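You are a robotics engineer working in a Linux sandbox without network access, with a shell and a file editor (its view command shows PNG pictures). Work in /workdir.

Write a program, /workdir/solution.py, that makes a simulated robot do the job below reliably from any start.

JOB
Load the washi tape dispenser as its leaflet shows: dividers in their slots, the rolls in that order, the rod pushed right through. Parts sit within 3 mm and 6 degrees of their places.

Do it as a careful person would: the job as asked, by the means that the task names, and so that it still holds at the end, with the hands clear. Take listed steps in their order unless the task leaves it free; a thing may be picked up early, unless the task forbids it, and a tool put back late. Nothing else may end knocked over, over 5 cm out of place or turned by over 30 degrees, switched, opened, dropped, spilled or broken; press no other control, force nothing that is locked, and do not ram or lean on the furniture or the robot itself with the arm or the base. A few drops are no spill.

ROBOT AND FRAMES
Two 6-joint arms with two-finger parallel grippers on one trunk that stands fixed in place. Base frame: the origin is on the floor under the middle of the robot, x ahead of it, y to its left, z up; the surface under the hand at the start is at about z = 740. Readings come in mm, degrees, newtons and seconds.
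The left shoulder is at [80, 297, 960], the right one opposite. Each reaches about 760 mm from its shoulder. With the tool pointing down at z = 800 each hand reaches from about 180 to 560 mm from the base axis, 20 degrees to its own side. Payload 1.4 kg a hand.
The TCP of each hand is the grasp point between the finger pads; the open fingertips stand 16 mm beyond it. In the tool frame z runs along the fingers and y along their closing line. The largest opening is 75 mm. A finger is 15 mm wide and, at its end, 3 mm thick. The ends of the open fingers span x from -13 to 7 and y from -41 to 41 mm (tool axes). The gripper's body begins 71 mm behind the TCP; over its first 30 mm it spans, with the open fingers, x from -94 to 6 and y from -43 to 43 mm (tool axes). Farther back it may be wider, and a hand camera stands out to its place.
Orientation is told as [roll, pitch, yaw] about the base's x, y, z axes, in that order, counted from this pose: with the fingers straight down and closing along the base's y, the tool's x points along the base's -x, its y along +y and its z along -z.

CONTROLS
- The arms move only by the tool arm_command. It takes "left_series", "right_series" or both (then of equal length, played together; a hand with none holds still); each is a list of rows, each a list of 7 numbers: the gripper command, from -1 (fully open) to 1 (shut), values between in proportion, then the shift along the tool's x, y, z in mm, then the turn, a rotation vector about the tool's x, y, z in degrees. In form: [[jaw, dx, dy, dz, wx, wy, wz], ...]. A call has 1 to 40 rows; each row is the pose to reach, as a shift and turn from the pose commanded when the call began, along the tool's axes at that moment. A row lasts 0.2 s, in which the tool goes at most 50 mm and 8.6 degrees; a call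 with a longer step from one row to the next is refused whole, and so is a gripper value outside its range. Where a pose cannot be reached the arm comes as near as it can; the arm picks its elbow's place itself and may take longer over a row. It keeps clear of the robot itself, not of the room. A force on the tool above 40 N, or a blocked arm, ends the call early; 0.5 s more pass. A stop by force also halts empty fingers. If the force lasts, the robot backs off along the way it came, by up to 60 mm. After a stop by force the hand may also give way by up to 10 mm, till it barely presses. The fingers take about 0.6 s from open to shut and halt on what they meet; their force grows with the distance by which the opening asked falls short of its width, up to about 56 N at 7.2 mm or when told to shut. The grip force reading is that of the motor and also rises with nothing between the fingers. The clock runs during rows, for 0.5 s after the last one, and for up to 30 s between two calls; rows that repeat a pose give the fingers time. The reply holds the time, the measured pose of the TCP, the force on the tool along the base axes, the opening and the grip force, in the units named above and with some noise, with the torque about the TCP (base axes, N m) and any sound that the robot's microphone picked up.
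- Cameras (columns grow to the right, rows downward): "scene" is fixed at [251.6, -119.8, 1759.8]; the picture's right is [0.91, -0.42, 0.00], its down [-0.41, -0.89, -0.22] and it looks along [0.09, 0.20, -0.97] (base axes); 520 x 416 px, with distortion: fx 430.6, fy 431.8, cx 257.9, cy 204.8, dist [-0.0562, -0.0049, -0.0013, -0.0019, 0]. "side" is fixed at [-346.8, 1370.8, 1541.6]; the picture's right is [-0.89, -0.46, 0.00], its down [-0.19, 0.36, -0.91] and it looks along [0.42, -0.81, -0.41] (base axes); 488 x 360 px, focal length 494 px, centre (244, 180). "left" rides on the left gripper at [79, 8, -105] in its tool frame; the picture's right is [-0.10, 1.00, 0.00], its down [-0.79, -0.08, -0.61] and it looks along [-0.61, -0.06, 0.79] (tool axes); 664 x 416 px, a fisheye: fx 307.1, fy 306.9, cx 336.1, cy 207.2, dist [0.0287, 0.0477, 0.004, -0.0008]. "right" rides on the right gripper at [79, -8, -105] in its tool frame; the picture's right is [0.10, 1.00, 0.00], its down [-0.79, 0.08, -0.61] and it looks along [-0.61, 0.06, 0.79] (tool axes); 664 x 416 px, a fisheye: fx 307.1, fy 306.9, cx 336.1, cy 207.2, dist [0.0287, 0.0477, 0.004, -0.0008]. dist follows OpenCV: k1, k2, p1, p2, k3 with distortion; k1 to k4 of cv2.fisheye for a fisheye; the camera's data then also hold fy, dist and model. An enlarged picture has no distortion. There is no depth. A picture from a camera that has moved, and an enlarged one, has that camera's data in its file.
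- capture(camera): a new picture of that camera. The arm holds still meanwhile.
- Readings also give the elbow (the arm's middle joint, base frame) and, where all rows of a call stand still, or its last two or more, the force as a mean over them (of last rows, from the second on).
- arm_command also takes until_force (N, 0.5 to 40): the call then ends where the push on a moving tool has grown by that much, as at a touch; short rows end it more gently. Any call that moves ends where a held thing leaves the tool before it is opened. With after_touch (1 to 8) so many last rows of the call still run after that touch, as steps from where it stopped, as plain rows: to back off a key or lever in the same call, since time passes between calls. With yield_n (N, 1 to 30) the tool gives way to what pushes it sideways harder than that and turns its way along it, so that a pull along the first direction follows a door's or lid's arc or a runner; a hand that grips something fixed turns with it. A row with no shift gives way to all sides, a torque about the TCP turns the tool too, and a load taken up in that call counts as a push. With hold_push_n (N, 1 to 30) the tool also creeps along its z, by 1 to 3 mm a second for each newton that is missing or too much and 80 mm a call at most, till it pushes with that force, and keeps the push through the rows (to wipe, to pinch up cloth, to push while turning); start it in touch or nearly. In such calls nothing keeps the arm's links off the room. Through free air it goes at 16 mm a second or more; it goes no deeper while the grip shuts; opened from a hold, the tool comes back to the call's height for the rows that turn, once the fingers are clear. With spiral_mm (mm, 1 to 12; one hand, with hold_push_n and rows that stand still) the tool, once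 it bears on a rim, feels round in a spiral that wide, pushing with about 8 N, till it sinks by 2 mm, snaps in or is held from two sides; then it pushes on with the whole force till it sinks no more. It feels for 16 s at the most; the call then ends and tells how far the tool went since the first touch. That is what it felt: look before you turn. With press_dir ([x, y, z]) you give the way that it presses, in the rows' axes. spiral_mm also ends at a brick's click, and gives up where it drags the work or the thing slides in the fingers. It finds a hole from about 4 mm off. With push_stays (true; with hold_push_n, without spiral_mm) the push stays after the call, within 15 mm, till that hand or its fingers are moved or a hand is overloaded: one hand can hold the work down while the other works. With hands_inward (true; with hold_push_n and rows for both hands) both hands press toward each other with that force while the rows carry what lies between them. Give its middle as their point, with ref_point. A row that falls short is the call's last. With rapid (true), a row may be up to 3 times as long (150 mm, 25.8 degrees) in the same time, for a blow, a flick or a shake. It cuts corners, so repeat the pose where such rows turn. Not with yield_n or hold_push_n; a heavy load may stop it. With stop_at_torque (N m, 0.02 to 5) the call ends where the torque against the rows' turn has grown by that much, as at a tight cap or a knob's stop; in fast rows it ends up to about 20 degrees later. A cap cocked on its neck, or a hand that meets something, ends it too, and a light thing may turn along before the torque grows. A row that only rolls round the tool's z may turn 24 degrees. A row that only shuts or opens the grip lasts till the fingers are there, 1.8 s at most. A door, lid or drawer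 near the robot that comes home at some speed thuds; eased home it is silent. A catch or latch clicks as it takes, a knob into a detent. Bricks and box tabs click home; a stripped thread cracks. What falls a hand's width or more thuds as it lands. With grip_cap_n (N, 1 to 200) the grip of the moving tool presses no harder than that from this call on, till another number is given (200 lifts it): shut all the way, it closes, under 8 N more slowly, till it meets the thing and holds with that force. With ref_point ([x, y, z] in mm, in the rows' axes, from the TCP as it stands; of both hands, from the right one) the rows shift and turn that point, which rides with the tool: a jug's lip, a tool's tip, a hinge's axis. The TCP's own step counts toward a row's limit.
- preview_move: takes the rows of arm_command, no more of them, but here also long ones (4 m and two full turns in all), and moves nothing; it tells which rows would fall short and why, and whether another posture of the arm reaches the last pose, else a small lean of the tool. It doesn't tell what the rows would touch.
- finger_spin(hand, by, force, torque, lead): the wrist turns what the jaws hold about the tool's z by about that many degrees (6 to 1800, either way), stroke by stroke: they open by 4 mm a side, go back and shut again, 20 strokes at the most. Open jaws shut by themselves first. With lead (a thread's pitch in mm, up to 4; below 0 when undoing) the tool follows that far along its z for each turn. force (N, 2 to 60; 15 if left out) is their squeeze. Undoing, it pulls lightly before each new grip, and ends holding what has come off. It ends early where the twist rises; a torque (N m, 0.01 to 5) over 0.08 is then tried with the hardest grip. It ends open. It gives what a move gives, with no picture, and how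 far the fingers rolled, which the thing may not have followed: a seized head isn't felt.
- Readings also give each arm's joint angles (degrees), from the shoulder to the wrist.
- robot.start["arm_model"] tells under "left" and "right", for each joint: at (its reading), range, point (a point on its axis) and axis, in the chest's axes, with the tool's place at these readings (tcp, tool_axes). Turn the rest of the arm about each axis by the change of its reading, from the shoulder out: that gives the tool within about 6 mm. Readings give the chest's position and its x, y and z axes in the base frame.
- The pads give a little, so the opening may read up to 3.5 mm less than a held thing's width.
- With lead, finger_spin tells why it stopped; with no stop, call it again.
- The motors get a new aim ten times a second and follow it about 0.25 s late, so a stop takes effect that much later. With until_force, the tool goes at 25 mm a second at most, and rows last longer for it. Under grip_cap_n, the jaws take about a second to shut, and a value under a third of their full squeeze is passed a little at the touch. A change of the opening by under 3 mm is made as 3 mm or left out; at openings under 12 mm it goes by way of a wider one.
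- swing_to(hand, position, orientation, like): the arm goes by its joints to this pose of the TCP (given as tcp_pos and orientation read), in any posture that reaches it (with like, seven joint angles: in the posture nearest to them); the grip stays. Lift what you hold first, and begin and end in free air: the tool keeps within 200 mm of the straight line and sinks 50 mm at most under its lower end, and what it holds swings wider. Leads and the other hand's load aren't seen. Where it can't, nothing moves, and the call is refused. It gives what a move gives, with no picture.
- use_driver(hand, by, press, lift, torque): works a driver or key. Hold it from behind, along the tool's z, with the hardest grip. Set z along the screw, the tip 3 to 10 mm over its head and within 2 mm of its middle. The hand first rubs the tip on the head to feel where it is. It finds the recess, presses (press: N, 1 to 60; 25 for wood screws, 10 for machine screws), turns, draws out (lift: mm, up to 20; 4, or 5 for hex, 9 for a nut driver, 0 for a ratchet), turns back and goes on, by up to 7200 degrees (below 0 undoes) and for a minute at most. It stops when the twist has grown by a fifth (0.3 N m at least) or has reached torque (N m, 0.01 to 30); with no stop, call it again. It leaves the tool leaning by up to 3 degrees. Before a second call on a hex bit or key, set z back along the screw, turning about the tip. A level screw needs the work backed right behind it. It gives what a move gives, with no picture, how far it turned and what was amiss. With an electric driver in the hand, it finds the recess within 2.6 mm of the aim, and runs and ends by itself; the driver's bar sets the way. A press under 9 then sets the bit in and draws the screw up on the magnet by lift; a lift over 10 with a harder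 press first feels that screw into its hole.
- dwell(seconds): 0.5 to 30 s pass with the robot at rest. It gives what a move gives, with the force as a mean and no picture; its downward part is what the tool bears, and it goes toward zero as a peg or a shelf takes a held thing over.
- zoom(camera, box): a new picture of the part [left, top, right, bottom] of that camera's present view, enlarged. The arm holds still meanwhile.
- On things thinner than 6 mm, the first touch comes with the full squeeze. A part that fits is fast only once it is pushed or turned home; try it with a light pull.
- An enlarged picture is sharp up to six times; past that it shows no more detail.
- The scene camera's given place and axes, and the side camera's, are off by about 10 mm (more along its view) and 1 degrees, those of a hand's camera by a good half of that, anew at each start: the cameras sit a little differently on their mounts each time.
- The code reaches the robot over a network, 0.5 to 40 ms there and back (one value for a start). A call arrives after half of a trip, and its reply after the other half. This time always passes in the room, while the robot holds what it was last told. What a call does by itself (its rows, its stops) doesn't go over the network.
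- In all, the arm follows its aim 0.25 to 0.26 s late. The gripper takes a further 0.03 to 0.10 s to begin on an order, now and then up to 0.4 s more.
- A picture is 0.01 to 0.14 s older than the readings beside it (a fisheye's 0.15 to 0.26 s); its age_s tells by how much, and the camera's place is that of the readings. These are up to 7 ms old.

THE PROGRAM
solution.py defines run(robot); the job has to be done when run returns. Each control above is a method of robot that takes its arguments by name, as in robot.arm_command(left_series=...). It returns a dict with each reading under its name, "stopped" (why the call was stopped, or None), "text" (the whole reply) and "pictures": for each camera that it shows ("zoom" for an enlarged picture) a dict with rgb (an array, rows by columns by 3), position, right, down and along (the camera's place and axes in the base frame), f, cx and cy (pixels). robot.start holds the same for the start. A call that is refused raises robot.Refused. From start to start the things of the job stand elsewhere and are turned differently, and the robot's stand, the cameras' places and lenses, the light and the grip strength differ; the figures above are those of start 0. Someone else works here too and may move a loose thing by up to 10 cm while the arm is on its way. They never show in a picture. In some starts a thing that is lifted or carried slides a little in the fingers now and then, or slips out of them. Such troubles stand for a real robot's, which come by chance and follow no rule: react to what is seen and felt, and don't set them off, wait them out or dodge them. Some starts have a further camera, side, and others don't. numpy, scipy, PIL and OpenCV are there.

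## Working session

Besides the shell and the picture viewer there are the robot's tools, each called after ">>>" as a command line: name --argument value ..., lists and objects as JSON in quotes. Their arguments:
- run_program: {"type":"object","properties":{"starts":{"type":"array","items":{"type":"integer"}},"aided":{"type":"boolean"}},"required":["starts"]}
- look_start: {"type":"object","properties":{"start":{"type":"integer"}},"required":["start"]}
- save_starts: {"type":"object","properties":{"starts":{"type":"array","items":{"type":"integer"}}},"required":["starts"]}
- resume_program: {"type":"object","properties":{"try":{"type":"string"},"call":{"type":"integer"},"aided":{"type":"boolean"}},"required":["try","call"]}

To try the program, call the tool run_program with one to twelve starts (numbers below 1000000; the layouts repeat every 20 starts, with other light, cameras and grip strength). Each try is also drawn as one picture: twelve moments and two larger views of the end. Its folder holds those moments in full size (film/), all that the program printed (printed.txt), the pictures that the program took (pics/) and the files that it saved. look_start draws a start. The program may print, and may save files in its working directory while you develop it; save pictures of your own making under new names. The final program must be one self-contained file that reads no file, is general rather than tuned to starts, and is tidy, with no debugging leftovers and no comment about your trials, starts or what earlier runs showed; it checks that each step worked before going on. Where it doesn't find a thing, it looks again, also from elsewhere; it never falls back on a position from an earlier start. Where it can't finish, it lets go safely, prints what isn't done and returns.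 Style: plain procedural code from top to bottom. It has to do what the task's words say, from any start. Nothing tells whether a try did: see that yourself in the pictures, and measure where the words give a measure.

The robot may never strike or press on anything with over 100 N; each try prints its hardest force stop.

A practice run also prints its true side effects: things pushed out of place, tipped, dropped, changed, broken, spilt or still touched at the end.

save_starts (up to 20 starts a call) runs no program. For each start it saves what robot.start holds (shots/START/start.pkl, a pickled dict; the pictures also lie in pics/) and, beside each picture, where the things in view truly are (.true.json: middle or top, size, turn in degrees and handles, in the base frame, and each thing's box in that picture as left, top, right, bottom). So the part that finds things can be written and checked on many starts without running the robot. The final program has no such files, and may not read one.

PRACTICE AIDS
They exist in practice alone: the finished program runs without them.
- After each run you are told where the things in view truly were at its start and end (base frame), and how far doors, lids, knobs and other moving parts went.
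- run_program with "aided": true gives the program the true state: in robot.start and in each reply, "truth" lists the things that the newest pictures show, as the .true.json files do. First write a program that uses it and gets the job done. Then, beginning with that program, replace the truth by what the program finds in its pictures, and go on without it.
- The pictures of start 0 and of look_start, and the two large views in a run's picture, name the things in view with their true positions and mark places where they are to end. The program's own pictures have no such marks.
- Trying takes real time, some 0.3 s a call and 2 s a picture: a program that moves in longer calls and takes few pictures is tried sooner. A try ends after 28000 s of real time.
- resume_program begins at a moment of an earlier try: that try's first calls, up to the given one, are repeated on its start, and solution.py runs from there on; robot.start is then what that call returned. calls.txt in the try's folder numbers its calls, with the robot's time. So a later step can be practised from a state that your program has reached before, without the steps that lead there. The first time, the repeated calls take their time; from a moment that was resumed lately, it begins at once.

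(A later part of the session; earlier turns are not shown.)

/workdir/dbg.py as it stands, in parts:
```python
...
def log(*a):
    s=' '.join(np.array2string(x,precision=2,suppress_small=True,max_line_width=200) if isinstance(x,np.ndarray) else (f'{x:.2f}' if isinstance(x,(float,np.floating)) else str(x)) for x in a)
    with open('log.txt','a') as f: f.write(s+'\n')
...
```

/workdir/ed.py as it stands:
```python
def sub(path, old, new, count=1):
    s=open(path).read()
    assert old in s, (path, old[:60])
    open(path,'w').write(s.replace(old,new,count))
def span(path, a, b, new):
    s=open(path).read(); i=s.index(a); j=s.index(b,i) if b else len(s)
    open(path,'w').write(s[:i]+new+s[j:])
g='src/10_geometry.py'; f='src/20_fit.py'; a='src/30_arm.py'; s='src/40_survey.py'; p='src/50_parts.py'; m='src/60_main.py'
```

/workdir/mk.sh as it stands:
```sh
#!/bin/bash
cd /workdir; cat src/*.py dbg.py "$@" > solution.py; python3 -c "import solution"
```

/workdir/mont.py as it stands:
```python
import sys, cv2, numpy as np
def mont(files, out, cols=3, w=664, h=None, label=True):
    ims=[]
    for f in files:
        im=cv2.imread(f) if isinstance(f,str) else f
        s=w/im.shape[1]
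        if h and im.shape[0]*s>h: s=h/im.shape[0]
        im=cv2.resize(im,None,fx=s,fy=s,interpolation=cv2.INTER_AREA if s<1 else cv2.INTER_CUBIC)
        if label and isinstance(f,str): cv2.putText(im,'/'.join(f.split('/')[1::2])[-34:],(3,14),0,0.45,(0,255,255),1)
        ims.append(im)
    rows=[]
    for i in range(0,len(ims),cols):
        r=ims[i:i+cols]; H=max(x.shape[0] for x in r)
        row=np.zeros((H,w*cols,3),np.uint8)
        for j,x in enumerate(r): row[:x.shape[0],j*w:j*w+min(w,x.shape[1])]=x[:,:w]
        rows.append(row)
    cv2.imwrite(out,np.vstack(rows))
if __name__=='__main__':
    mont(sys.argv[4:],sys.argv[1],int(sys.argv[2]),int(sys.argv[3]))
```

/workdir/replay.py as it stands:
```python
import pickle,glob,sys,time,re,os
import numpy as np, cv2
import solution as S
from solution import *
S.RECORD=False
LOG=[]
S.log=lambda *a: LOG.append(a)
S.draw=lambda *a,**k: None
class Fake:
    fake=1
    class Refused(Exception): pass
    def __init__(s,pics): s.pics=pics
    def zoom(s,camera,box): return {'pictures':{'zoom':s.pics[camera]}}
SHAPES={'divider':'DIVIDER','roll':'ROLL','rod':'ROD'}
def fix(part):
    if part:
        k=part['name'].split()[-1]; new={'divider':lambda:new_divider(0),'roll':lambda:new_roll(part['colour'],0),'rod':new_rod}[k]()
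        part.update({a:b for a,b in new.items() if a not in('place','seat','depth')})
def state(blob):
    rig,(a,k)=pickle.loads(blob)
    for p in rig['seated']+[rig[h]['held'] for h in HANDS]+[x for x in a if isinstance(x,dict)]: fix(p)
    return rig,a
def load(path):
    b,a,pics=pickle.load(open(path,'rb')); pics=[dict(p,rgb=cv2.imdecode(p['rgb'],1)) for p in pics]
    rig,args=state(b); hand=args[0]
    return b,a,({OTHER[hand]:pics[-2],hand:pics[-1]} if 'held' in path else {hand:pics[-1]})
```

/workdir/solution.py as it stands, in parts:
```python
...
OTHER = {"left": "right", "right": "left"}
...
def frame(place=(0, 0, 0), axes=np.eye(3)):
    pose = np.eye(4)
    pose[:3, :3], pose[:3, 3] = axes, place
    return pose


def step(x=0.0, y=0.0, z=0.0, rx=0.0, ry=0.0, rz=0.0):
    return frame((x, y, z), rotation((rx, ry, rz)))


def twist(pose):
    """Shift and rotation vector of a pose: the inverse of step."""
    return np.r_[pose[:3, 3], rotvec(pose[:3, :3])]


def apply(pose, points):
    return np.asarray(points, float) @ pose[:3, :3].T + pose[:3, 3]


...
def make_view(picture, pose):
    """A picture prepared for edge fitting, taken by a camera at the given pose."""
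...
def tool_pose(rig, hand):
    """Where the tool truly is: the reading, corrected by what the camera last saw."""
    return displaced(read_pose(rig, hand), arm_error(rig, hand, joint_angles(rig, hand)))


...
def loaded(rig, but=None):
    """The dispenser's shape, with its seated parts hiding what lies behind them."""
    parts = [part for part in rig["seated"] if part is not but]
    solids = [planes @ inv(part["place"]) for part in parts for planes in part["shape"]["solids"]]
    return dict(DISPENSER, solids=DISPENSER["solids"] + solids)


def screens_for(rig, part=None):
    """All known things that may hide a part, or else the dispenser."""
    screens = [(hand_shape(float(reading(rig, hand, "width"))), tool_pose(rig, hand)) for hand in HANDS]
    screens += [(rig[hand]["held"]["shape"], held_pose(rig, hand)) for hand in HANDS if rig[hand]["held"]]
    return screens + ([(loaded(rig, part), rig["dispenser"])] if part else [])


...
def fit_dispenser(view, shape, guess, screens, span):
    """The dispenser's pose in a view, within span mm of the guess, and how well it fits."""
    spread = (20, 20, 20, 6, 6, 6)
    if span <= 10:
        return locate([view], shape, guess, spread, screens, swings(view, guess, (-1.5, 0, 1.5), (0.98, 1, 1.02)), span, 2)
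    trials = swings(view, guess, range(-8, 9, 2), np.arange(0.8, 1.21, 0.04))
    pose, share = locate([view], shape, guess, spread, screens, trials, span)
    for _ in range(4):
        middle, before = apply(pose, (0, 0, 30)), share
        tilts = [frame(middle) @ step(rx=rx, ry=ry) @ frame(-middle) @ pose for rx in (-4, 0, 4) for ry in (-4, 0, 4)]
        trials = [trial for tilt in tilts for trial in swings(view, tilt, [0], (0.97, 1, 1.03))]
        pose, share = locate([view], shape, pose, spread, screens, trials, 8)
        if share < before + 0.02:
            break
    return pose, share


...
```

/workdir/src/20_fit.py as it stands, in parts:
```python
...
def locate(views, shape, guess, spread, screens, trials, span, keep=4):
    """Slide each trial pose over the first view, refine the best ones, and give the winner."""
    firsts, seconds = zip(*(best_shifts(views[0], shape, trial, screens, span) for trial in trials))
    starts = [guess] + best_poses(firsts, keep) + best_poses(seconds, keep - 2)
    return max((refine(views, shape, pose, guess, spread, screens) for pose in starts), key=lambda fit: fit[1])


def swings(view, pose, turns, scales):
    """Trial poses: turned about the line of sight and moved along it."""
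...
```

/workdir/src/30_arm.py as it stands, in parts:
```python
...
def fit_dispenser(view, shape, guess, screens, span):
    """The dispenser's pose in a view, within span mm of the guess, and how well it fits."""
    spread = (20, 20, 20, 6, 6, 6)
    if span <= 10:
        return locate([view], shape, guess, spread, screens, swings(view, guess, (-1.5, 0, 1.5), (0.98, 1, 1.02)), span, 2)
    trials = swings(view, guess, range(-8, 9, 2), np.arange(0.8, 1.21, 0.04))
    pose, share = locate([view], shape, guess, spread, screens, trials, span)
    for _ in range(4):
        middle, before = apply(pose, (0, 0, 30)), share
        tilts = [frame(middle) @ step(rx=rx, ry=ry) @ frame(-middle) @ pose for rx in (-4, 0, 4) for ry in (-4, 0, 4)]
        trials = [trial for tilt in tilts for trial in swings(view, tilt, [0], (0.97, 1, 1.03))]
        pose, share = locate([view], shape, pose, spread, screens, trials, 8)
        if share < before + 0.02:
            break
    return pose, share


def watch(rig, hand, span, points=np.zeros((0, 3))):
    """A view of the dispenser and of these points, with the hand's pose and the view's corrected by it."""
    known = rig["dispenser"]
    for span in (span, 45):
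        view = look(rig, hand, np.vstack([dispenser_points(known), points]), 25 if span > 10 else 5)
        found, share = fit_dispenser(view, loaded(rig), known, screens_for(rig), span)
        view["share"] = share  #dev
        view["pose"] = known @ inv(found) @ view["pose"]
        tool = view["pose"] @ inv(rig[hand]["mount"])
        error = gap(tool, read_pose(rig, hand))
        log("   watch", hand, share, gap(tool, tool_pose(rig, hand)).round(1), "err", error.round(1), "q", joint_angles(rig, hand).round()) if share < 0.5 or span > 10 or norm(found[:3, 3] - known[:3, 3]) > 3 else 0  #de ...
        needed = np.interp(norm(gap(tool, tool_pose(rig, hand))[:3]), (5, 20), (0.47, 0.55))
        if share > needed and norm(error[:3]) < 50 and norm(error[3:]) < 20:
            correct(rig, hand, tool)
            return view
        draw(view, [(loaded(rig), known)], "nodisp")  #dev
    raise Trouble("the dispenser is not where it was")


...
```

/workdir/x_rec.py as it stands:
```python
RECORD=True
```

>>> run_program --starts '[74,75,77,78,79,80,81,82,83,84,85,86]'

```text
start 74: the program ran to its end; ended at 545 s after 531 calls; force stops 0; side effects: none; picture: runs/032_start74/film.png
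truly, at the start (base frame, mm): wooden divider middle [484.0, -154.0, 772.0], turned -90.0 degrees; wooden divider middle [484.0, -194.0, 772.0], turned -90.0 degrees; wooden divider middle [484.0, -234.0, 772.0], turned -90.0 degrees; pink washi roll middle [454.0, 242.0, 771.0], turned 0.0 degrees; yellow washi roll middle [454.0, 346.0, 771.0], turned 0.0 degrees; green washi roll middle [454.0, 190.0, 771.0], turned 0.0 degrees; blue washi roll middle [454.0, 294.0, 771.0], turned 0.0 degrees; knobbed rod middle [349.0, -191.0, 766.0], turned 1.0 degrees; tape dispenser middle [450.0, 66.0, 776.0], turned -90.0 degrees; tape project board middle [434.0, 46.0, 753.0], turned -90.0 degrees
truly, at the end (base frame, mm): wooden divider middle [471.0, 87.0, 780.0], turned -92.0 degrees; wooden divider middle [470.0, 58.0, 780.0], turned -92.0 degrees; wooden divider middle [469.0, 30.0, 780.0], turned -92.0 degrees; pink washi roll middle [471.0, 101.0, 785.0], turned 178.0 degrees; yellow washi roll middle [470.0, 72.0, 785.0], turned -2.0 degrees; green washi roll middle [470.0, 43.0, 785.0], turned 178.0 degrees; blue washi roll middle [468.0, 18.0, 785.0], turned 178.0 degrees; knobbed rod middle [469.0, 46.0, 785.0], turned 178.0 degrees; tape dispenser middle [456.0, 59.0, 776.0], turned -92.0 degrees; tape project board middle [435.0, 44.0, 753.0], turned -90.0 degrees; dispenser leaflet middle [731.0, 152.0, 873.0], turned -94.0 degrees
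Done: the dispenser holds its dividers, the rolls pink, yellow, green, blue and the rod.

start 75: the program ran to its end; ended at 545 s after 509 calls; force stops 0; side effects: none; picture: runs/032_start75/film.png
truly, at the start (base frame, mm): wooden divider middle [384.0, -154.0, 772.0], turned -90.0 degrees; wooden divider middle [384.0, -194.0, 772.0], turned -90.0 degrees; wooden divider middle [384.0, -234.0, 772.0], turned -90.0 degrees; pink washi roll middle [354.0, 242.0, 771.0], turned 0.0 degrees; yellow washi roll middle [354.0, 346.0, 771.0], turned 0.0 degrees; green washi roll middle [354.0, 190.0, 771.0], turned 0.0 degrees; blue washi roll middle [354.0, 294.0, 771.0], turned 0.0 degrees; knobbed rod middle [249.0, -191.0, 766.0], turned 1.0 degrees; tape dispenser middle [350.0, 66.0, 776.0], turned -90.0 degrees; tape project board middle [334.0, 46.0, 753.0], turned -90.0 degrees; dispenser leaflet middle [648.0, 142.0, 873.0], turned -85.0 degrees
truly, at the end (base frame, mm): wooden divider middle [372.0, 89.0, 780.0], turned -92.0 degrees; wooden divider middle [371.0, 61.0, 780.0], turned -92.0 degrees; wooden divider middle [371.0, 31.0, 780.0], turned -92.0 degrees; pink washi roll middle [373.0, 103.0, 785.0], turned -2.0 degrees; yellow washi roll middle [371.0, 75.0, 785.0], turned -2.0 degrees; green washi roll middle [370.0, 45.0, 785.0], turned -3.0 degrees; blue washi roll middle [370.0, 18.0, 785.0], turned 178.0 degrees; knobbed rod middle [371.0, 48.0, 785.0], turned -2.0 degrees; tape dispenser middle [357.0, 61.0, 776.0], turned -92.0 degrees; tape project board middle [336.0, 45.0, 753.0], turned -90.0 degrees; dispenser leaflet middle [648.0, 142.0, 873.0], turned -85.0 degrees
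Done: the dispenser holds its dividers, the rolls pink, yellow, green, blue and the rod.

start 77: the program ran to its end; ended at 602 s after 590 calls; force stops 0; side effects: none; picture: runs/032_start77/film.png
truly, at the start (base frame, mm): wooden divider middle [434.0, -204.0, 772.0], turned -90.0 degrees; wooden divider middle [434.0, -244.0, 772.0], turned -90.0 degrees; wooden divider middle [434.0, -284.0, 772.0], turned -90.0 degrees; pink washi roll middle [404.0, 192.0, 771.0], turned 0.0 degrees; yellow washi roll middle [404.0, 296.0, 771.0], turned 0.0 degrees; green washi roll middle [404.0, 140.0, 771.0], turned 0.0 degrees; blue washi roll middle [404.0, 244.0, 771.0], turned 0.0 degrees; knobbed rod middle [299.0, -241.0, 766.0], turned 1.0 degrees; tape dispenser middle [400.0, 16.0, 776.0], turned -90.0 degrees; tape project board middle [384.0, -4.0, 753.0], turned -90.0 degrees; dispenser leaflet middle [673.0, -108.0, 873.0], turned -80.0 degrees
truly, at the end (base frame, mm): wooden divider middle [422.0, 11.0, 780.0], turned -92.0 degrees; wooden divider middle [423.0, 40.0, 780.0], turned -91.0 degrees; wooden divider middle [422.0, -18.0, 780.0], turned -91.0 degrees; pink washi roll middle [422.0, 53.0, 785.0], turned -1.0 degrees; yellow washi roll middle [422.0, 25.0, 785.0], turned 179.0 degrees; green washi roll middle [421.0, -3.0, 785.0], turned -1.0 degrees; blue washi roll middle [421.0, -31.0, 785.0], turned 179.0 degrees; knobbed rod middle [422.0, -1.0, 785.0], turned -1.0 degrees; tape dispenser middle [408.0, 11.0, 776.0], turned -91.0 degrees; tape project board middle [386.0, -5.0, 753.0], turned -90.0 degrees; dispenser leaflet middle [673.0, -108.0, 873.0], turned -80.0 degrees
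Done: the dispenser holds its dividers, the rolls pink, yellow, green, blue and the rod.

start 78: the program ran to its end; ended at 548 s after 547 calls; force stops 0; side effects: none; picture: runs/032_start78/film.png
truly, at the start (base frame, mm): wooden divider middle [484.0, -154.0, 772.0], turned -90.0 degrees; wooden divider middle [484.0, -194.0, 772.0], turned -90.0 degrees; wooden divider middle [484.0, -234.0, 772.0], turned -90.0 degrees; pink washi roll middle [454.0, 242.0, 771.0], turned 0.0 degrees; yellow washi roll middle [454.0, 346.0, 771.0], turned 0.0 degrees; green washi roll middle [454.0, 190.0, 771.0], turned 0.0 degrees; blue washi roll middle [454.0, 294.0, 771.0], turned 0.0 degrees; knobbed rod middle [349.0, -191.0, 766.0], turned 1.0 degrees; tape dispenser middle [450.0, 66.0, 776.0], turned -90.0 degrees; tape project board middle [434.0, 46.0, 753.0], turned -90.0 degrees
truly, at the end (base frame, mm): wooden divider middle [472.0, 58.0, 780.0], turned -92.0 degrees; wooden divider middle [471.0, 30.0, 780.0], turned -92.0 degrees; wooden divider middle [473.0, 87.0, 780.0], turned -92.0 degrees; pink washi roll middle [473.0, 102.0, 785.0], turned 178.0 degrees; yellow washi roll middle [472.0, 73.0, 785.0], turned 178.0 degrees; green washi roll middle [472.0, 46.0, 785.0], turned -2.0 degrees; blue washi roll middle [471.0, 17.0, 785.0], turned 178.0 degrees; knobbed rod middle [471.0, 46.0, 785.0], turned 178.0 degrees; tape dispenser middle [458.0, 59.0, 776.0], turned -92.0 degrees; tape project board middle [436.0, 44.0, 753.0], turned -90.0 degrees
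Done: the dispenser holds its dividers, the rolls pink, yellow, green, blue and the rod.

start 79: the program ran to its end; ended at 539 s after 521 calls; force stops 0; side effects: none; picture: runs/032_start79/film.png
truly, at the start (base frame, mm): wooden divider middle [484.0, -254.0, 772.0], turned -90.0 degrees; wooden divider middle [484.0, -294.0, 772.0], turned -90.0 degrees; wooden divider middle [484.0, -334.0, 772.0], turned -90.0 degrees; pink washi roll middle [454.0, 142.0, 771.0], turned 0.0 degrees; yellow washi roll middle [454.0, 246.0, 771.0], turned 0.0 degrees; green washi roll middle [454.0, 90.0, 771.0], turned 0.0 degrees; blue washi roll middle [454.0, 194.0, 771.0], turned 0.0 degrees; knobbed rod middle [349.0, -291.0, 766.0], turned 1.0 degrees; painting cloth middle [661.0, 457.0, 760.0], its own corners [[643.0, 454.0, 741.0], [602.0, 376.0, 747.0], [706.0, 427.0, 741.0], [755.0, 563.0, 758.0]], 29% lying open
truly, at the end (base frame, mm): wooden divider middle [471.0, -37.0, 780.0], turned -92.0 degrees; wooden divider middle [472.0, -8.0, 780.0], turned -92.0 degrees; wooden divider middle [470.0, -66.0, 780.0], turned -92.0 degrees; pink washi roll middle [471.0, 6.0, 785.0], turned -2.0 degrees; yellow washi roll middle [470.0, -23.0, 785.0], turned -2.0 degrees; green washi roll middle [471.0, -52.0, 785.0], turned -2.0 degrees; blue washi roll middle [469.0, -80.0, 785.0], turned -2.0 degrees; knobbed rod middle [470.0, -49.0, 785.0], turned -178.0 degrees; painting cloth middle [661.0, 457.0, 760.0], its own corners [[643.0, 454.0, 741.0], [602.0, 376.0, 747.0], [706.0, 427.0, 741.0], [755.0, 563.0, 758.0]], 29% lying open
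Done: the dispenser holds its dividers, the rolls pink, yellow, green, blue and the rod.

start 80: the program ran to its end; ended at 547 s after 514 calls; force stops 0; side effects: none; picture: runs/032_start80/film.png
truly, at the start (base frame, mm): wooden divider middle [384.0, -154.0, 772.0], turned -90.0 degrees; wooden divider middle [384.0, -194.0, 772.0], turned -90.0 degrees; wooden divider middle [384.0, -234.0, 772.0], turned -90.0 degrees; pink washi roll middle [354.0, 242.0, 771.0], turned 0.0 degrees; yellow washi roll middle [354.0, 346.0, 771.0], turned 0.0 degrees; green washi roll middle [354.0, 190.0, 771.0], turned 0.0 degrees; blue washi roll middle [354.0, 294.0, 771.0], turned 0.0 degrees; knobbed rod middle [249.0, -191.0, 766.0], turned 1.0 degrees; tape dispenser middle [350.0, 66.0, 776.0], turned -90.0 degrees; tape project board middle [334.0, 46.0, 753.0], turned -90.0 degrees; dispenser leaflet middle [655.0, -2.0, 873.0], turned -101.0 degrees
truly, at the end (base frame, mm): wooden divider middle [372.0, 88.0, 780.0], turned -92.0 degrees; wooden divider middle [371.0, 59.0, 780.0], turned -92.0 degrees; wooden divider middle [370.0, 30.0, 780.0], turned -92.0 degrees; pink washi roll middle [372.0, 103.0, 785.0], turned -2.0 degrees; yellow washi roll middle [371.0, 75.0, 785.0], turned 178.0 degrees; green washi roll middle [370.0, 46.0, 785.0], turned 178.0 degrees; blue washi roll middle [369.0, 17.0, 785.0], turned 177.0 degrees; knobbed rod middle [370.0, 47.0, 785.0], turned 178.0 degrees; tape dispenser middle [357.0, 60.0, 776.0], turned -92.0 degrees; tape project board middle [336.0, 44.0, 753.0], turned -90.0 degrees; dispenser leaflet middle [655.0, -2.0, 873.0], turned -101.0 degrees
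Done: the dispenser holds its dividers, the rolls pink, yellow, green, blue and the rod.

start 81: the program ran to its end; ended at 564 s after 559 calls; force stops 0; side effects: none; picture: runs/032_start81/film.png
truly, at the start (base frame, mm): wooden divider middle [434.0, -204.0, 772.0], turned -90.0 degrees; wooden divider middle [434.0, -244.0, 772.0], turned -90.0 degrees; wooden divider middle [434.0, -284.0, 772.0], turned -90.0 degrees; pink washi roll middle [404.0, 192.0, 771.0], turned 0.0 degrees; yellow washi roll middle [404.0, 296.0, 771.0], turned 0.0 degrees; green washi roll middle [404.0, 140.0, 771.0], turned 0.0 degrees; blue washi roll middle [404.0, 244.0, 771.0], turned 0.0 degrees; knobbed rod middle [299.0, -241.0, 766.0], turned 1.0 degrees; tape dispenser middle [400.0, 16.0, 776.0], turned -90.0 degrees; tape project board middle [384.0, -4.0, 753.0], turned -90.0 degrees; dispenser leaflet middle [663.0, 2.0, 873.0], turned -93.0 degrees
truly, at the end (base frame, mm): wooden divider middle [420.0, 38.0, 780.0], turned -92.0 degrees; wooden divider middle [419.0, 9.0, 780.0], turned -92.0 degrees; wooden divider middle [418.0, -20.0, 780.0], turned -92.0 degrees; pink washi roll middle [420.0, 52.0, 785.0], turned 178.0 degrees; yellow washi roll middle [419.0, 24.0, 785.0], turned -2.0 degrees; green washi roll middle [418.0, -4.0, 785.0], turned 178.0 degrees; blue washi roll middle [417.0, -33.0, 785.0], turned 178.0 degrees; knobbed rod middle [418.0, -3.0, 785.0], turned 178.0 degrees; tape dispenser middle [405.0, 10.0, 776.0], turned -92.0 degrees; tape project board middle [385.0, -6.0, 753.0], turned -90.0 degrees; dispenser leaflet middle [663.0, 2.0, 873.0], turned -93.0 degrees
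Done: the dispenser holds its dividers, the rolls pink, yellow, green, blue and the rod.

start 82: the program ran to its end; ended at 544 s after 522 calls; force stops 0; side effects: none; picture: runs/032_start82/film.png
truly, at the start (base frame, mm): wooden divider middle [484.0, -154.0, 772.0], turned -90.0 degrees; wooden divider middle [484.0, -194.0, 772.0], turned -90.0 degrees; wooden divider middle [484.0, -234.0, 772.0], turned -90.0 degrees; pink washi roll middle [454.0, 242.0, 771.0], turned 0.0 degrees; yellow washi roll middle [454.0, 346.0, 771.0], turned 0.0 degrees; green washi roll middle [454.0, 190.0, 771.0], turned 0.0 degrees; blue washi roll middle [454.0, 294.0, 771.0], turned 0.0 degrees; knobbed rod middle [349.0, -191.0, 766.0], turned 1.0 degrees
truly, at the end (base frame, mm): wooden divider middle [471.0, 63.0, 780.0], turned -91.0 degrees; wooden divider middle [472.0, 91.0, 780.0], turned -91.0 degrees; wooden divider middle [471.0, 34.0, 780.0], turned -91.0 degrees; pink washi roll middle [472.0, 106.0, 785.0], turned -1.0 degrees; yellow washi roll middle [472.0, 77.0, 785.0], turned -1.0 degrees; green washi roll middle [470.0, 50.0, 785.0], turned 179.0 degrees; blue washi roll middle [469.0, 20.0, 785.0], turned -1.0 degrees; knobbed rod middle [470.0, 50.0, 785.0], turned -2.0 degrees
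Done: the dispenser holds its dividers, the rolls pink, yellow, green, blue and the rod.

start 83: the program ran to its end; ended at 69 s after 44 calls; force stops 0; side effects: none; picture: runs/032_start83/film.png
truly, at the start (base frame, mm): wooden divider middle [384.0, -304.0, 772.0], turned -90.0 degrees; wooden divider middle [384.0, -344.0, 772.0], turned -90.0 degrees; wooden divider middle [384.0, -384.0, 772.0], turned -90.0 degrees; pink washi roll middle [354.0, 92.0, 771.0], turned 0.0 degrees; yellow washi roll middle [354.0, 196.0, 771.0], turned 0.0 degrees; green washi roll middle [354.0, 40.0, 771.0], turned 0.0 degrees; blue washi roll middle [354.0, 144.0, 771.0], turned 0.0 degrees; knobbed rod middle [249.0, -341.0, 766.0], turned 1.0 degrees; tape dispenser middle [350.0, -84.0, 776.0], turned -90.0 degrees; tape project board middle [334.0, -104.0, 753.0], turned -90.0 degrees; dispenser leaflet middle [662.0, -58.0, 873.0], turned -99.0 degrees
truly, at the end (base frame, mm): wooden divider middle [384.0, -304.0, 772.0], turned -90.0 degrees; wooden divider middle [384.0, -344.0, 772.0], turned -90.0 degrees; wooden divider middle [384.0, -384.0, 772.0], turned -90.0 degrees; pink washi roll middle [354.0, 92.0, 771.0], turned 0.0 degrees; yellow washi roll middle [354.0, 196.0, 771.0], turned 0.0 degrees; green washi roll middle [354.0, 40.0, 771.0], turned 0.0 degrees; blue washi roll middle [354.0, 144.0, 771.0], turned 0.0 degrees; knobbed rod middle [249.0, -341.0, 766.0], turned 1.0 degrees; tape dispenser middle [350.0, -84.0, 776.0], turned -90.0 degrees; tape project board middle [334.0, -104.0, 753.0], turned -90.0 degrees; dispenser leaflet middle [662.0, -58.0, 873.0], turned -99.0 degrees
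Stopped, as the dispenser is not to be found. Not done: reading the leaflet, the dividers, the rolls, the rod.

start 84: the program ran to its end; ended at 529 s after 511 calls; force stops 0; side effects: none; picture: runs/032_start84/film.png
truly, at the start (base frame, mm): wooden divider middle [384.0, -254.0, 772.0], turned -90.0 degrees; wooden divider middle [384.0, -294.0, 772.0], turned -90.0 degrees; wooden divider middle [384.0, -334.0, 772.0], turned -90.0 degrees; pink washi roll middle [354.0, 142.0, 771.0], turned 0.0 degrees; yellow washi roll middle [354.0, 246.0, 771.0], turned 0.0 degrees; green washi roll middle [354.0, 90.0, 771.0], turned 0.0 degrees; blue washi roll middle [354.0, 194.0, 771.0], turned 0.0 degrees; knobbed rod middle [249.0, -291.0, 766.0], turned 1.0 degrees; tape dispenser middle [350.0, -34.0, 776.0], turned -90.0 degrees; tape project board middle [334.0, -54.0, 753.0], turned -90.0 degrees; dispenser leaflet middle [621.0, -9.0, 873.0], turned -94.0 degrees
truly, at the end (base frame, mm): wooden divider middle [371.0, -11.0, 780.0], turned -92.0 degrees; wooden divider middle [369.0, -69.0, 780.0], turned -92.0 degrees; wooden divider middle [370.0, -40.0, 780.0], turned -92.0 degrees; pink washi roll middle [371.0, 3.0, 785.0], turned -2.0 degrees; yellow washi roll middle [370.0, -26.0, 785.0], turned -2.0 degrees; green washi roll middle [370.0, -55.0, 785.0], turned -2.0 degrees; blue washi roll middle [368.0, -82.0, 785.0], turned -2.0 degrees; knobbed rod middle [369.0, -53.0, 785.0], turned -2.0 degrees; tape dispenser middle [356.0, -40.0, 776.0], turned -92.0 degrees; tape project board middle [336.0, -56.0, 753.0], turned -90.0 degrees; dispenser leaflet middle [621.0, -9.0, 873.0], turned -94.0 degrees
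Done: the dispenser holds its dividers, the rolls pink, yellow, green, blue and the rod.

start 85: the program ran to its end; ended at 526 s after 513 calls; force stops 0; side effects: none; picture: runs/032_start85/film.png
truly, at the start (base frame, mm): wooden divider middle [384.0, -154.0, 772.0], turned -90.0 degrees; wooden divider middle [384.0, -194.0, 772.0], turned -90.0 degrees; wooden divider middle [384.0, -234.0, 772.0], turned -90.0 degrees; pink washi roll middle [354.0, 242.0, 771.0], turned 0.0 degrees; yellow washi roll middle [354.0, 346.0, 771.0], turned 0.0 degrees; green washi roll middle [354.0, 190.0, 771.0], turned 0.0 degrees; blue washi roll middle [354.0, 294.0, 771.0], turned 0.0 degrees; knobbed rod middle [249.0, -191.0, 766.0], turned 1.0 degrees; tape dispenser middle [350.0, 66.0, 776.0], turned -90.0 degrees; tape project board middle [334.0, 46.0, 753.0], turned -90.0 degrees; dispenser leaflet middle [646.0, 179.0, 873.0], turned -101.0 degrees; painting cloth middle [561.0, 557.0, 760.0], its own corners [[543.0, 554.0, 741.0], [502.0, 476.0, 747.0], [606.0, 527.0, 741.0], [655.0, 663.0, 758.0]], 29% lying open
truly, at the end (base frame, mm): wooden divider middle [370.0, 60.0, 780.0], turned -92.0 degrees; wooden divider middle [371.0, 89.0, 780.0], turned -92.0 degrees; wooden divider middle [370.0, 31.0, 780.0], turned -92.0 degrees; pink washi roll middle [372.0, 103.0, 785.0], turned 178.0 degrees; yellow washi roll middle [371.0, 74.0, 785.0], turned -1.0 degrees; green washi roll middle [369.0, 46.0, 785.0], turned -2.0 degrees; blue washi roll middle [369.0, 16.0, 785.0], turned 178.0 degrees; knobbed rod middle [370.0, 47.0, 785.0], turned -2.0 degrees; tape dispenser middle [356.0, 60.0, 776.0], turned -92.0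 degrees; tape project board middle [336.0, 45.0, 753.0], turned -90.0 degrees; dispenser leaflet middle [646.0, 179.0, 873.0], turned -101.0 degrees; painting cloth middle [561.0, 557.0, 760.0], its own corners [[543.0, 554.0, 741.0], [502.0, 476.0, 747.0], [606.0, 527.0, 741.0], [655.0, 663.0, 758.0]], 29% lying open
Done: the dispenser holds its dividers, the rolls pink, yellow, green, blue and the rod.

start 86: the program ran to its end; ended at 548 s after 535 calls; force stops 0; side effects: none; picture: runs/032_start86/film.png
truly, at the start (base frame, mm): wooden divider middle [434.0, -204.0, 772.0], turned -90.0 degrees; wooden divider middle [434.0, -244.0, 772.0], turned -90.0 degrees; wooden divider middle [434.0, -284.0, 772.0], turned -90.0 degrees; pink washi roll middle [404.0, 192.0, 771.0], turned 0.0 degrees; yellow washi roll middle [404.0, 296.0, 771.0], turned 0.0 degrees; green washi roll middle [404.0, 140.0, 771.0], turned 0.0 degrees; blue washi roll middle [404.0, 244.0, 771.0], turned 0.0 degrees; knobbed rod middle [299.0, -241.0, 766.0], turned 1.0 degrees; tape dispenser middle [400.0, 16.0, 776.0], turned -90.0 degrees; tape project board middle [384.0, -4.0, 753.0], turned -90.0 degrees; dispenser leaflet middle [654.0, 28.0, 873.0], turned -94.0 degrees
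truly, at the end (base frame, mm): wooden divider middle [420.0, 40.0, 780.0], turned -91.0 degrees; wooden divider middle [420.0, 11.0, 780.0], turned -91.0 degrees; wooden divider middle [420.0, -19.0, 780.0], turned -91.0 degrees; pink washi roll middle [421.0, 54.0, 785.0], turned 179.0 degrees; yellow washi roll middle [420.0, 25.0, 785.0], turned -1.0 degrees; green washi roll middle [419.0, -3.0, 785.0], turned 179.0 degrees; blue washi roll middle [419.0, -32.0, 785.0], turned -2.0 degrees; knobbed rod middle [420.0, -2.0, 785.0], turned -2.0 degrees; tape dispenser middle [406.0, 11.0, 776.0], turned -91.0 degrees; tape project board middle [385.0, -5.0, 753.0], turned -90.0 degrees; dispenser leaflet middle [654.0, 28.0, 873.0], turned -94.0 degrees
Done: the dispenser holds its dividers, the rolls pink, yellow, green, blue and the rod.
```

```bash
cd /workdir && ./lg 83 | cut -c1-150 | head -30; cat > t22.py <<'EOF'
import glob,re,sys,numpy as np
R=[];D=[]
for d in sorted(glob.glob('runs/03[02]*')):
    L=[l for l in open(d+'/log.txt') if l.startswith('RESULT') and 'rod' not in l][-7:]
    if len(L)<7: continue
    v=[np.array(re.search(r'\[(.*?)\]',l)[1].split(),float) for l in L]
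    print(d[5:],'div y',[round(x[1],1) for x in v[:3]],'z',[round(x[2],1) for x in v[:3]],'roll y',[round(x[1],1) for x in v[3:]],'sh',min(float(re.search(r' (0\.\d+) \[',l)[1]) for l in L))
EOF
python3 t22.py | sed 's/np.float64//g; s/[()]//g'; cd runs/032_start83; python3 ../../mont.py /tmp/a.png 3 480 $(ls o*_map.jpg | head -3)
```

```text
/workdir/runs/032_start83
mount left 0.77 [-7.49 -0.03 -2.65 0.31 -0.47 0.17]
mount right 0.78 [5.29 4.35 -8.3 0. -0.87 -0.26]
spot left [336.68 -66.46 748.] [356.33 -99.25 748.] 0 0.72 [366.32 -94.03 750.01 -0.12 -3.24 -3.48]
squared [345.3 -92.6 748. 0. 0. -3.5] [0. 0.1 0. 0.7 -0.7 0. 0.2 -0.2 0.2 0.1 0.3 -0.] [0. 0. 0. 0. 0. 0. 0. 0. 0. 0. 0. 0.]
 watch left 0.69 [1.3 0.9 1.1 -1.3 1.4 -0.6] err [-8.3 -2.3 -0.2 -2.1 4.5 -1.4] q [23. -6. 121. 42. 66. -48.]
 watch right 0.40 [-16.8 -13.1 3.7 -1.3 1.9 -1.8] err [-16.8 -13.1 3.7 -1.3 1.9 -1.8] q [-19. -9. 123. 65. 57. -88.]
 watch right 0.38 [-15. -14.7 5. -1.4 2.2 -1.4] err [-15. -14.7 5. -1.4 2.2 -1.4] q [-19. -9. 123. 65. 57. -88.]
spot left [385. -23.75 748.] [352.12 -90.84 748.] 0 0.73 [364.79 -86.64 745.73 0.67 -2.99 -3.44]
squared [345. -90.5 748. 0. 0. -3.4] [0. 0.1 0.1 0.6 -0.7 0. 0.2 -0.1 0.1 0. 0.3 -0.] [0. 0. 0. 0. 0. 0. 0. 0. 0. 0. 0. 0.]
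 watch right 0.37 [-14.8 -12.1 3.9 -1.3 2.1 -1.4] err [-14.8 -12.1 3.9 -1.3 2.1 -1.4] q [-19. -10. 124. 65. 57. -87.]
 watch right 0.37 [-14.7 -12.2 4. -1.3 2.1 -1.4] err [-14.7 -12.2 4. -1.3 2.1 -1.4] q [-19. -10. 124. 65. 57. -87.]
spot left [326.66 -43.64 748.] [357.28 -99.82 748.] 0 0.70 [365.46 -93.05 749.86 0.11 -3.11 -3.51]
squared [345.2 -93.1 748. 0. 0. -3.5] [0. 0.1 0. 0.6 -0.7 0. 0.2 -0.2 0.2 0.1 0.3 -0.] [0. 0. 0. 0. 0. 0. 0. 0. 0. 0. 0. 0.]
 watch left 0.69 [1.2 0.4 0.6 -1.2 1.7 -0.6] err [-7.9 -2.9 -0.5 -2. 4.6 -1.4] q [23. -6. 121. 42. 66. -48.]
 watch right 0.38 [-15.2 -14.3 4.1 -1.4 2.1 -1.4] err [-15.2 -14.3 4.1 -1.4 2.1 -1.4] q [-19. -9. 123. 66. 57. -88.]
 watch right 0.39 [-19.3 -15.1 5.7 -1.5 2. -2.] err [-19.3 -15.1 5.7 -1.5 2. -2.] q [-19. -9. 123. 66. 57. -88.]
spot left [347.2 -85.29 748.] [357.24 -95.95 748.] 0 0.72 [365.95 -92.78 749.22 0.04 -3.18 -3.51]
squared [345.3 -92.4 748. 0. 0. -3.5] [0. 0.1 0.1 0.7 -0.7 0. 0.2 -0.2 0.2 0.1 0.3 -0.] [0. 0. 0. 0. 0. 0. 0. 0. 0. 0. 0. 0.]
 watch right 0.38 [-17.1 -15.1 5.6 -1.6 2.2 -1.8] err [-17.1 -15.1 5.6 -1.6 2.2 -1.8] q [-19. -9. 123. 66. 57. -88.]
 watch right 0.37 [-17.2 -15.8 6.2 -1.6 2.2 -1.7] err [-17.2 -15.8 6.2 -1.6 2.2 -1.7] q [-19. -9. 123. 66. 57. -88.]
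030_start66 div y [0.3, -0.6, -0.1] z [-0.2, -0.1, -0.0] roll y [-0.2, 1.2, 0.7, -0.0] sh 0.7
030_start67 div y [0.8, -0.3, 0.1] z [-0.0, 0.0, -0.0] roll y [1.0, -1.1, -1.7, -0.4] sh 0.69
030_start68 div y [-0.3, -0.1, 0.5] z [-0.1, -0.0, 0.0] roll y [0.9, -0.6, -0.0, 1.0] sh 0.71
030_start69 div y [-0.1, 0.1, 0.2] z [-0.0, 0.1, 0.0] roll y [0.6, -0.5, -0.6, -1.2] sh 0.73
030_start70 div y [-0.6, -0.0, 0.5] z [-0.0, 0.1, 0.0] roll y [0.7, -0.2, 0.4, -0.4] sh 0.78
030_start71 div y [-0.1, 0.1, -0.1] z [-0.1, 0.0, 0.0] roll y [1.1, 0.5, 0.0, 0.7] sh 0.66
030_start72 div y [-0.1, -0.4, -0.2] z [-0.3, -0.1, -0.0] roll y [-1.0, -0.3, 0.3, 1.0] sh 0.7
030_start73 div y [-0.6, -0.2, 0.6] z [-0.0, -0.0, -0.0] roll y [1.0, 1.7, -0.3, 0.7] sh 0.71
032_start74 div y [-0.1, 0.1, 0.4] z [-0.0, 0.0, -0.0] roll y [-0.4, -0.8, -0.4, 2.4] sh 0.7
032_start75 div y [-0.9, 0.0, -0.1] z [-0.0, 0.0, -0.0] roll y [0.4, 0.3, -0.8, 1.0] sh 0.71
032_start77 div y [-1.2, -0.3, -0.6] z [0.0, 0.0, 0.0] roll y [-1.8, -1.1, 0.3, 1.1] sh 0.67
032_start78 div y [-0.8, -0.4, -0.0] z [-0.1, -0.0, -0.0] roll y [1.1, -0.3, 1.8, 1.5] sh 0.71
032_start79 div y [-0.8, -0.2, 0.4] z [-0.1, 0.0, 0.0] roll y [0.6, -0.6, -0.3, 0.4] sh 0.74
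032_start80 div y [0.8, -0.8, 0.0] z [-0.1, -0.1, -0.0] roll y [1.5, 1.8, 0.8, 1.0] sh 0.65
032_start81 div y [-0.4, -0.2, 0.3] z [-0.0, -0.0, -0.0] roll y [-0.4, 0.4, 1.5, 1.3] sh 0.69
032_start82 div y [-0.2, -0.0, 0.4] z [-0.0, 0.0, 0.0] roll y [0.0, -0.8, 1.9, -0.1] sh 0.71
032_start84 div y [-0.2, 0.1, -0.0] z [0.1, 0.0, -0.0] roll y [0.6, -0.8, -0.0, 1.2] sh 0.69
032_start85 div y [-0.2, 0.6, 0.3] z [-0.0, 0.0, 0.0] roll y [1.0, -0.2, 0.9, 0.2] sh 0.72
032_start86 div y [0.4, 0.0, -0.2] z [-0.0, 0.0, 0.0] roll y [0.8, -0.5, 0.8, 0.7] sh 0.71
```

View /tmp/a.png

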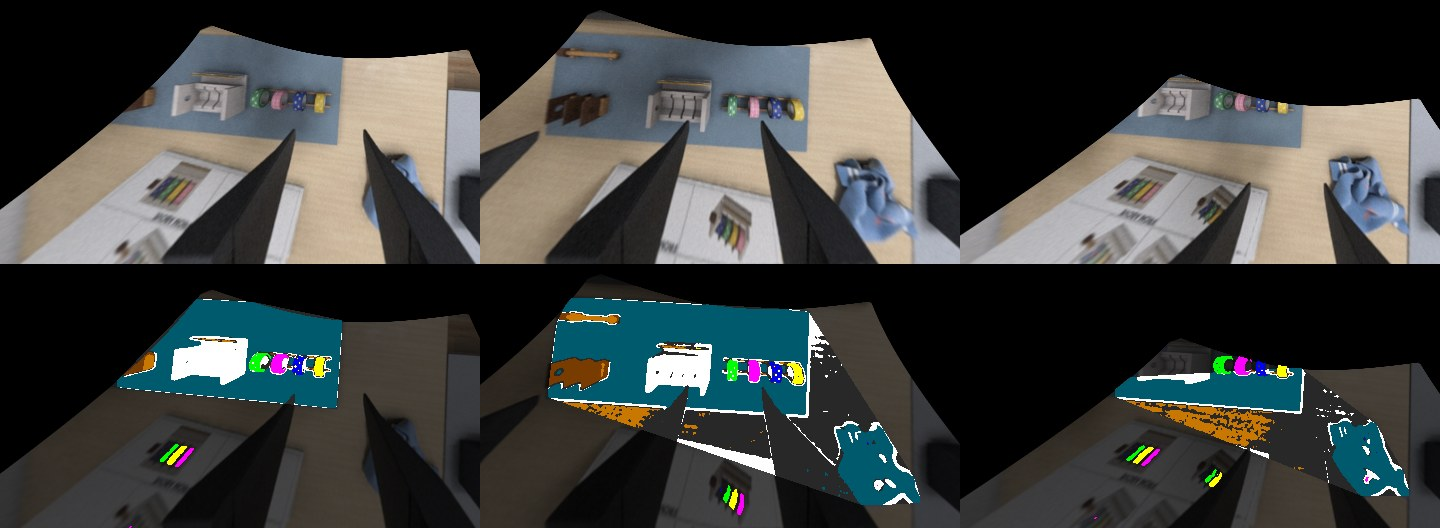

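```bash
cd /workdir/runs/032_start83; python3 ../../mont.py /tmp/a.png 2 560 $(ls o*_nodisp.jpg | head -2); ls pics | head -24 | tr '\n' ' '
```

```text
000_left.json 000_left.png 000_right.json 000_right.png 000_scene.json 000_scene.png 000_side.json 000_side.png 002_zoom.json 002_zoom.png 004_zoom.json 004_zoom.png 005_left.json 005_left.png 008_left.json 008_left.png 009_zoom.json 009_zoom.png 011_zoom.json 011_zoom.png 014_zoom.json 014_zoom.png 015_zoom.json 015_zoom.png 
```

View /tmp/a.png

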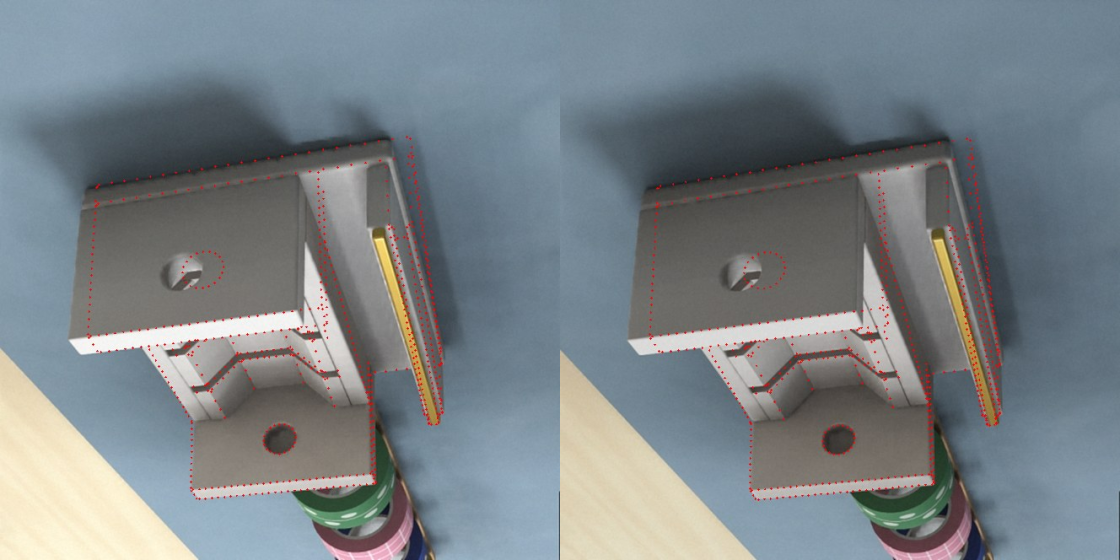

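```bash
cd /workdir && cat > t23.py <<'EOF'
from replay import *
import solution as S
from multiprocessing import Pool
SH,TU=float(sys.argv[1]),float(sys.argv[2])
def one(job):
    path,k=job
    cv2.setNumThreads(1)
    b,a,pics=load(path); rig,args=state(a); hand=args[0] if k else OTHER[args[0]]
    rng=np.random.default_rng(int(re.findall(r'r(\d+)_s',path)[0])+k+int(path[14:16]))
    pic=dict(pics[hand]); n=100
    pic['rgb']=cv2.copyMakeBorder(pic['rgb'],n,n,n,n,cv2.BORDER_REPLICATE); pic['cx']+=n; pic['cy']+=n
    s=560/pic['rgb'].shape[0]; pic['rgb']=cv2.resize(pic['rgb'],None,fx=s,fy=s,interpolation=cv2.INTER_AREA); pic['f']*=s; pic['cx']=(pic['cx']+.5)*s-.5; pic['cy']=(pic['cy']+.5)*s-.5
    if 'fy' in pic: pic['fy']*=s
    view=make_view(pic,tool_pose(rig,hand)@rig[hand]['mount']); known=rig['dispenser']
    u,v=rng.normal(size=(2,3)); guess=known@step(*(SH*u/norm(u)),*(TU*v/norm(v)))
    t=time.time(); found,share=S.fit_dispenser(view,loaded(rig),guess,screens_for(rig),40)
    e=twist(inv(known)@found)
    return path[9:21],k,(rig[args[0]]['held'] or {}).get('name'),bool(norm(e[:3])<3 and norm(e[3:])<1.5),round(share,2),e.round(1),time.time()-t
if __name__=='__main__':
    paths=sorted(glob.glob('runs/03[02]*/r*held.pkl'))[::int(sys.argv[3])]
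    res=Pool(2).map(one,[(q,k) for q in paths for k in (0,1)])
    for k in (0,1): print('own' if k else 'side',sum(r[3] for r in res if r[1]==k),'of',len(res)//2)
    print('time',np.mean([r[-1] for r in res]),'false shares',sorted(float(r[4]) for r in res if not r[3]), 'true',np.percentile([r[4] for r in res if r[3]],[0,5,50]))
EOF
export OMP_NUM_THREADS=1; python3 t23.py 20 7 25
cat > e7.py <<'EOF'
from ed import *
sub(a,'''        middle, before = apply(pose, (0, 0, 30)), share
        tilts = [frame(middle) @ step(rx=rx, ry=ry) @ frame(-middle) @ pose for rx in (-4, 0, 4) for ry in (-4, 0, 4)]
''','''        pivot, before = frame(apply(pose, (0, 0, 30)), view["pose"][:3, :3]), share
        tilts = [pivot @ step(rx=rx, ry=ry) @ inv(pivot) @ pose for rx in (-4, 0, 4) for ry in (-4, 0, 4)]
''')
EOF
python3 e7.py; ./mk.sh x_rec.py; python3 t23.py 20 7 25
```

```text
side 45 of 53
own 31 of 53
time 1.6529539868516743 false shares [0.27, 0.3, 0.3, 0.33, 0.34, 0.34, 0.35, 0.36, 0.36, 0.36, 0.37, 0.38, 0.38, 0.4, 0.44, 0.46, 0.47, 0.47, 0.5, 0.55, 0.57, 0.58, 0.58, 0.61, 0.64, 0.64, 0.66, 0.71, 0.72, 0.72] true [0.57   0.6075 0.7   ]
side 44 of 53
own 30 of 53
time 1.5064426143214387 false shares [0.29, 0.3, 0.31, 0.35, 0.35, 0.36, 0.36, 0.36, 0.36, 0.37, 0.37, 0.38, 0.39, 0.4, 0.42, 0.46, 0.47, 0.47, 0.48, 0.53, 0.54, 0.57, 0.58, 0.6, 0.64, 0.65, 0.66, 0.67, 0.7, 0.71, 0.71, 0.72] true [0.57   0.6065 0.69  ]
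```

```bash
cd /workdir && cat >> t23.py <<'EOF'
    if len(sys.argv)>4:
        for r in res:
            if not r[3] and r[4]>0.5: print(*r[:6])
EOF
cat > e8.py <<'EOF'
from ed import *
span(a,'''    trials = swings(view, guess, range(-8, 9, 2)''','''def watch''','''    pose, share = locate([view], shape, guess, spread, screens, swings(view, guess, range(-8, 9, 2), np.arange(0.8, 1.21, 0.04)), span)
    for _ in range(5):
        pivot, before = frame(apply(pose, (0, 0, 30)), view["pose"][:3, :3]), share
        angles, turns = ((-4, 0, 4), [0]) if share > 0.6 else ((-8, -4, 0, 4, 8), (-3, 0, 3))
        tilts = [pivot @ step(rx=rx, ry=ry) @ inv(pivot) @ pose for rx in angles for ry in angles]
        trials = [trial for tilt in tilts for trial in swings(view, tilt, turns, (0.96, 1, 1.04))]
        pose, share = locate([view], shape, pose, spread, screens, trials, 14)
        if share < before + 0.02:
            break
    return pose, share


''')
EOF
python3 e8.py; ./mk.sh x_rec.py; export OMP_NUM_THREADS=1; python3 t23.py 20 7 25 v | tr -s ' '
```

```text
side 47 of 53
own 32 of 53
time 2.6474847163794175 false shares [0.3, 0.31, 0.32, 0.35, 0.35, 0.37, 0.37, 0.39, 0.4, 0.41, 0.45, 0.47, 0.55, 0.57, 0.57, 0.58, 0.6, 0.61, 0.64, 0.66, 0.67, 0.67, 0.69, 0.7, 0.71, 0.71, 0.71] true [0.57 0.609 0.7 ]
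start66/r172 1 rod False 0.64 [-0.5 7.2 1.1 2.2 0. 0.1]
start67/r197 1 rod False 0.6 [ -1.9 16.2 -28.3 -17.4 0.2 2.5]
start69/r182 1 rod False 0.58 [-0.4 4.4 2. 2.3 -0. -0.2]
start71/r192 1 rod False 0.71 [ -2.1 7.3 -17.1 -12.3 0.2 1.6]
start72/r042 0 divider False 0.67 [-0.1 -1.2 2.6 -1.9 0. -0.1]
start72/r122 0 green roll False 0.57 [ 0.5 9.8 -8.2 -1.2 0.1 -0.2]
start73/r221 1 rod False 0.7 [ 0.1 9.1 -19.5 -13. -0.1 -0.3]
start74/r209 1 rod False 0.57 [-13.8 -24.5 4.6 -0.8 2.1 11.8]
start77/r158 0 green roll False 0.69 [ 0.1 -0.9 -2.6 -2. 0.1 -0.1]
start77/r230 1 rod False 0.55 [-7.4 37. -7. 1.3 1.1 5.9]
start78/r217 1 rod False 0.71 [ -0.3 7.5 -16.9 -11.7 -0.1 0.1]
start80/r182 1 rod False 0.66 [-0.9 9.6 -1.6 0.3 0.1 0.2]
start82/r206 1 rod False 0.61 [ 4.1 10.7 -19.5 -12.5 -0.8 -3.2]
start85/r098 0 pink roll False 0.67 [ 0.1 -1.1 -2.3 -1.8 0.1 -0. ]
start85/r185 1 rod False 0.71 [ 1. 3.5 -14.9 -11.3 -0.1 -1.6]
```

```bash
cd /workdir && sed -i "s/bool(norm(e\[:3\])<3 and norm(e\[3:\])<1.5)/bool(norm(e[:3])<4 and norm(e[3:])<2.5)/; s/for q in paths for k in (0,1)\])/for q in paths for k in (0,1)]); res=[r for r in res if r[2]!='rod']/; s/if not r\[3\] and r\[4\]>0.5/if not r[3]/" t23.py; export OMP_NUM_THREADS=1; python3 t23.py 20 7 13 v | tr -s ' '
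```

```text
side 73 of 79
own 66 of 79
time 2.5171662101262733 false shares [0.3, 0.35, 0.35, 0.36, 0.36, 0.36, 0.37, 0.37, 0.39, 0.39, 0.39, 0.4, 0.41, 0.42, 0.42, 0.44, 0.48, 0.49, 0.58] true [0.54 0.618 0.7 ]
start67/r013 1 divider False 0.36 [ 16.1 0.6 -15.1 0.8 8. 0.7]
start68/r020 0 divider False 0.39 [ 0.7 -48. -6.8 18.4 -0.6 0.6]
start70/r100 1 pink roll False 0.39 [ 20.2 7.2 -21.1 3. 14.1 2.7]
start71/r095 0 pink roll False 0.49 [ -0.2 15.9 -18.5 -5.1 1.3 -0.1]
start71/r155 1 blue roll False 0.36 [ 40. -9.7 -36.7 -4.7 -13.5 -1.6]
start72/r013 1 divider False 0.41 [ 14.4 -0.3 1. -1.2 -21.1 -0.1]
start73/r164 1 blue roll False 0.37 [ 45.7 5.5 -6.6 -0.2 -13.8 0. ]
start74/r048 0 divider False 0.4 [ 3.7 -22.6 -2.8 4.2 -6.8 0.1]
start75/r065 1 divider False 0.36 [ 24.5 -3. -22.2 -8.6 -19. -1.4]
start77/r065 1 divider False 0.35 [ 17.8 2.8 -12.1 2.2 -21.9 0.5]
start77/r164 0 green roll False 0.48 [ 1.9 25.5 -28. -6.5 -0.7 -1.1]
start78/r164 0 blue roll False 0.58 [ 1.2 23.5 -24.8 -5.9 -0.3 -0.3]
start79/r060 1 divider False 0.39 [ 14.8 2. -8.4 5. -17.3 0.7]
start79/r141 1 blue roll False 0.35 [ 60.3 35.2 -57.3 1.8 3.7 1.4]
start82/r069 0 divider False 0.42 [ 0.4 -45.5 -57.8 17.7 1. 0.4]
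start84/r013 1 divider False 0.3 [ -0.7 -28.5 0.8 -0. 0.4 0.2]
start84/r090 1 pink roll False 0.42 [ 30.9 3.6 -29.9 1.8 6.6 1.2]
start84/r137 1 blue roll False 0.37 [35.6 4.5 -6.3 -6.5 -7.6 -2.6]
start86/r164 1 blue roll False 0.44 [ 17.6 7.2 -22.6 1.4 16.3 1.4]
```

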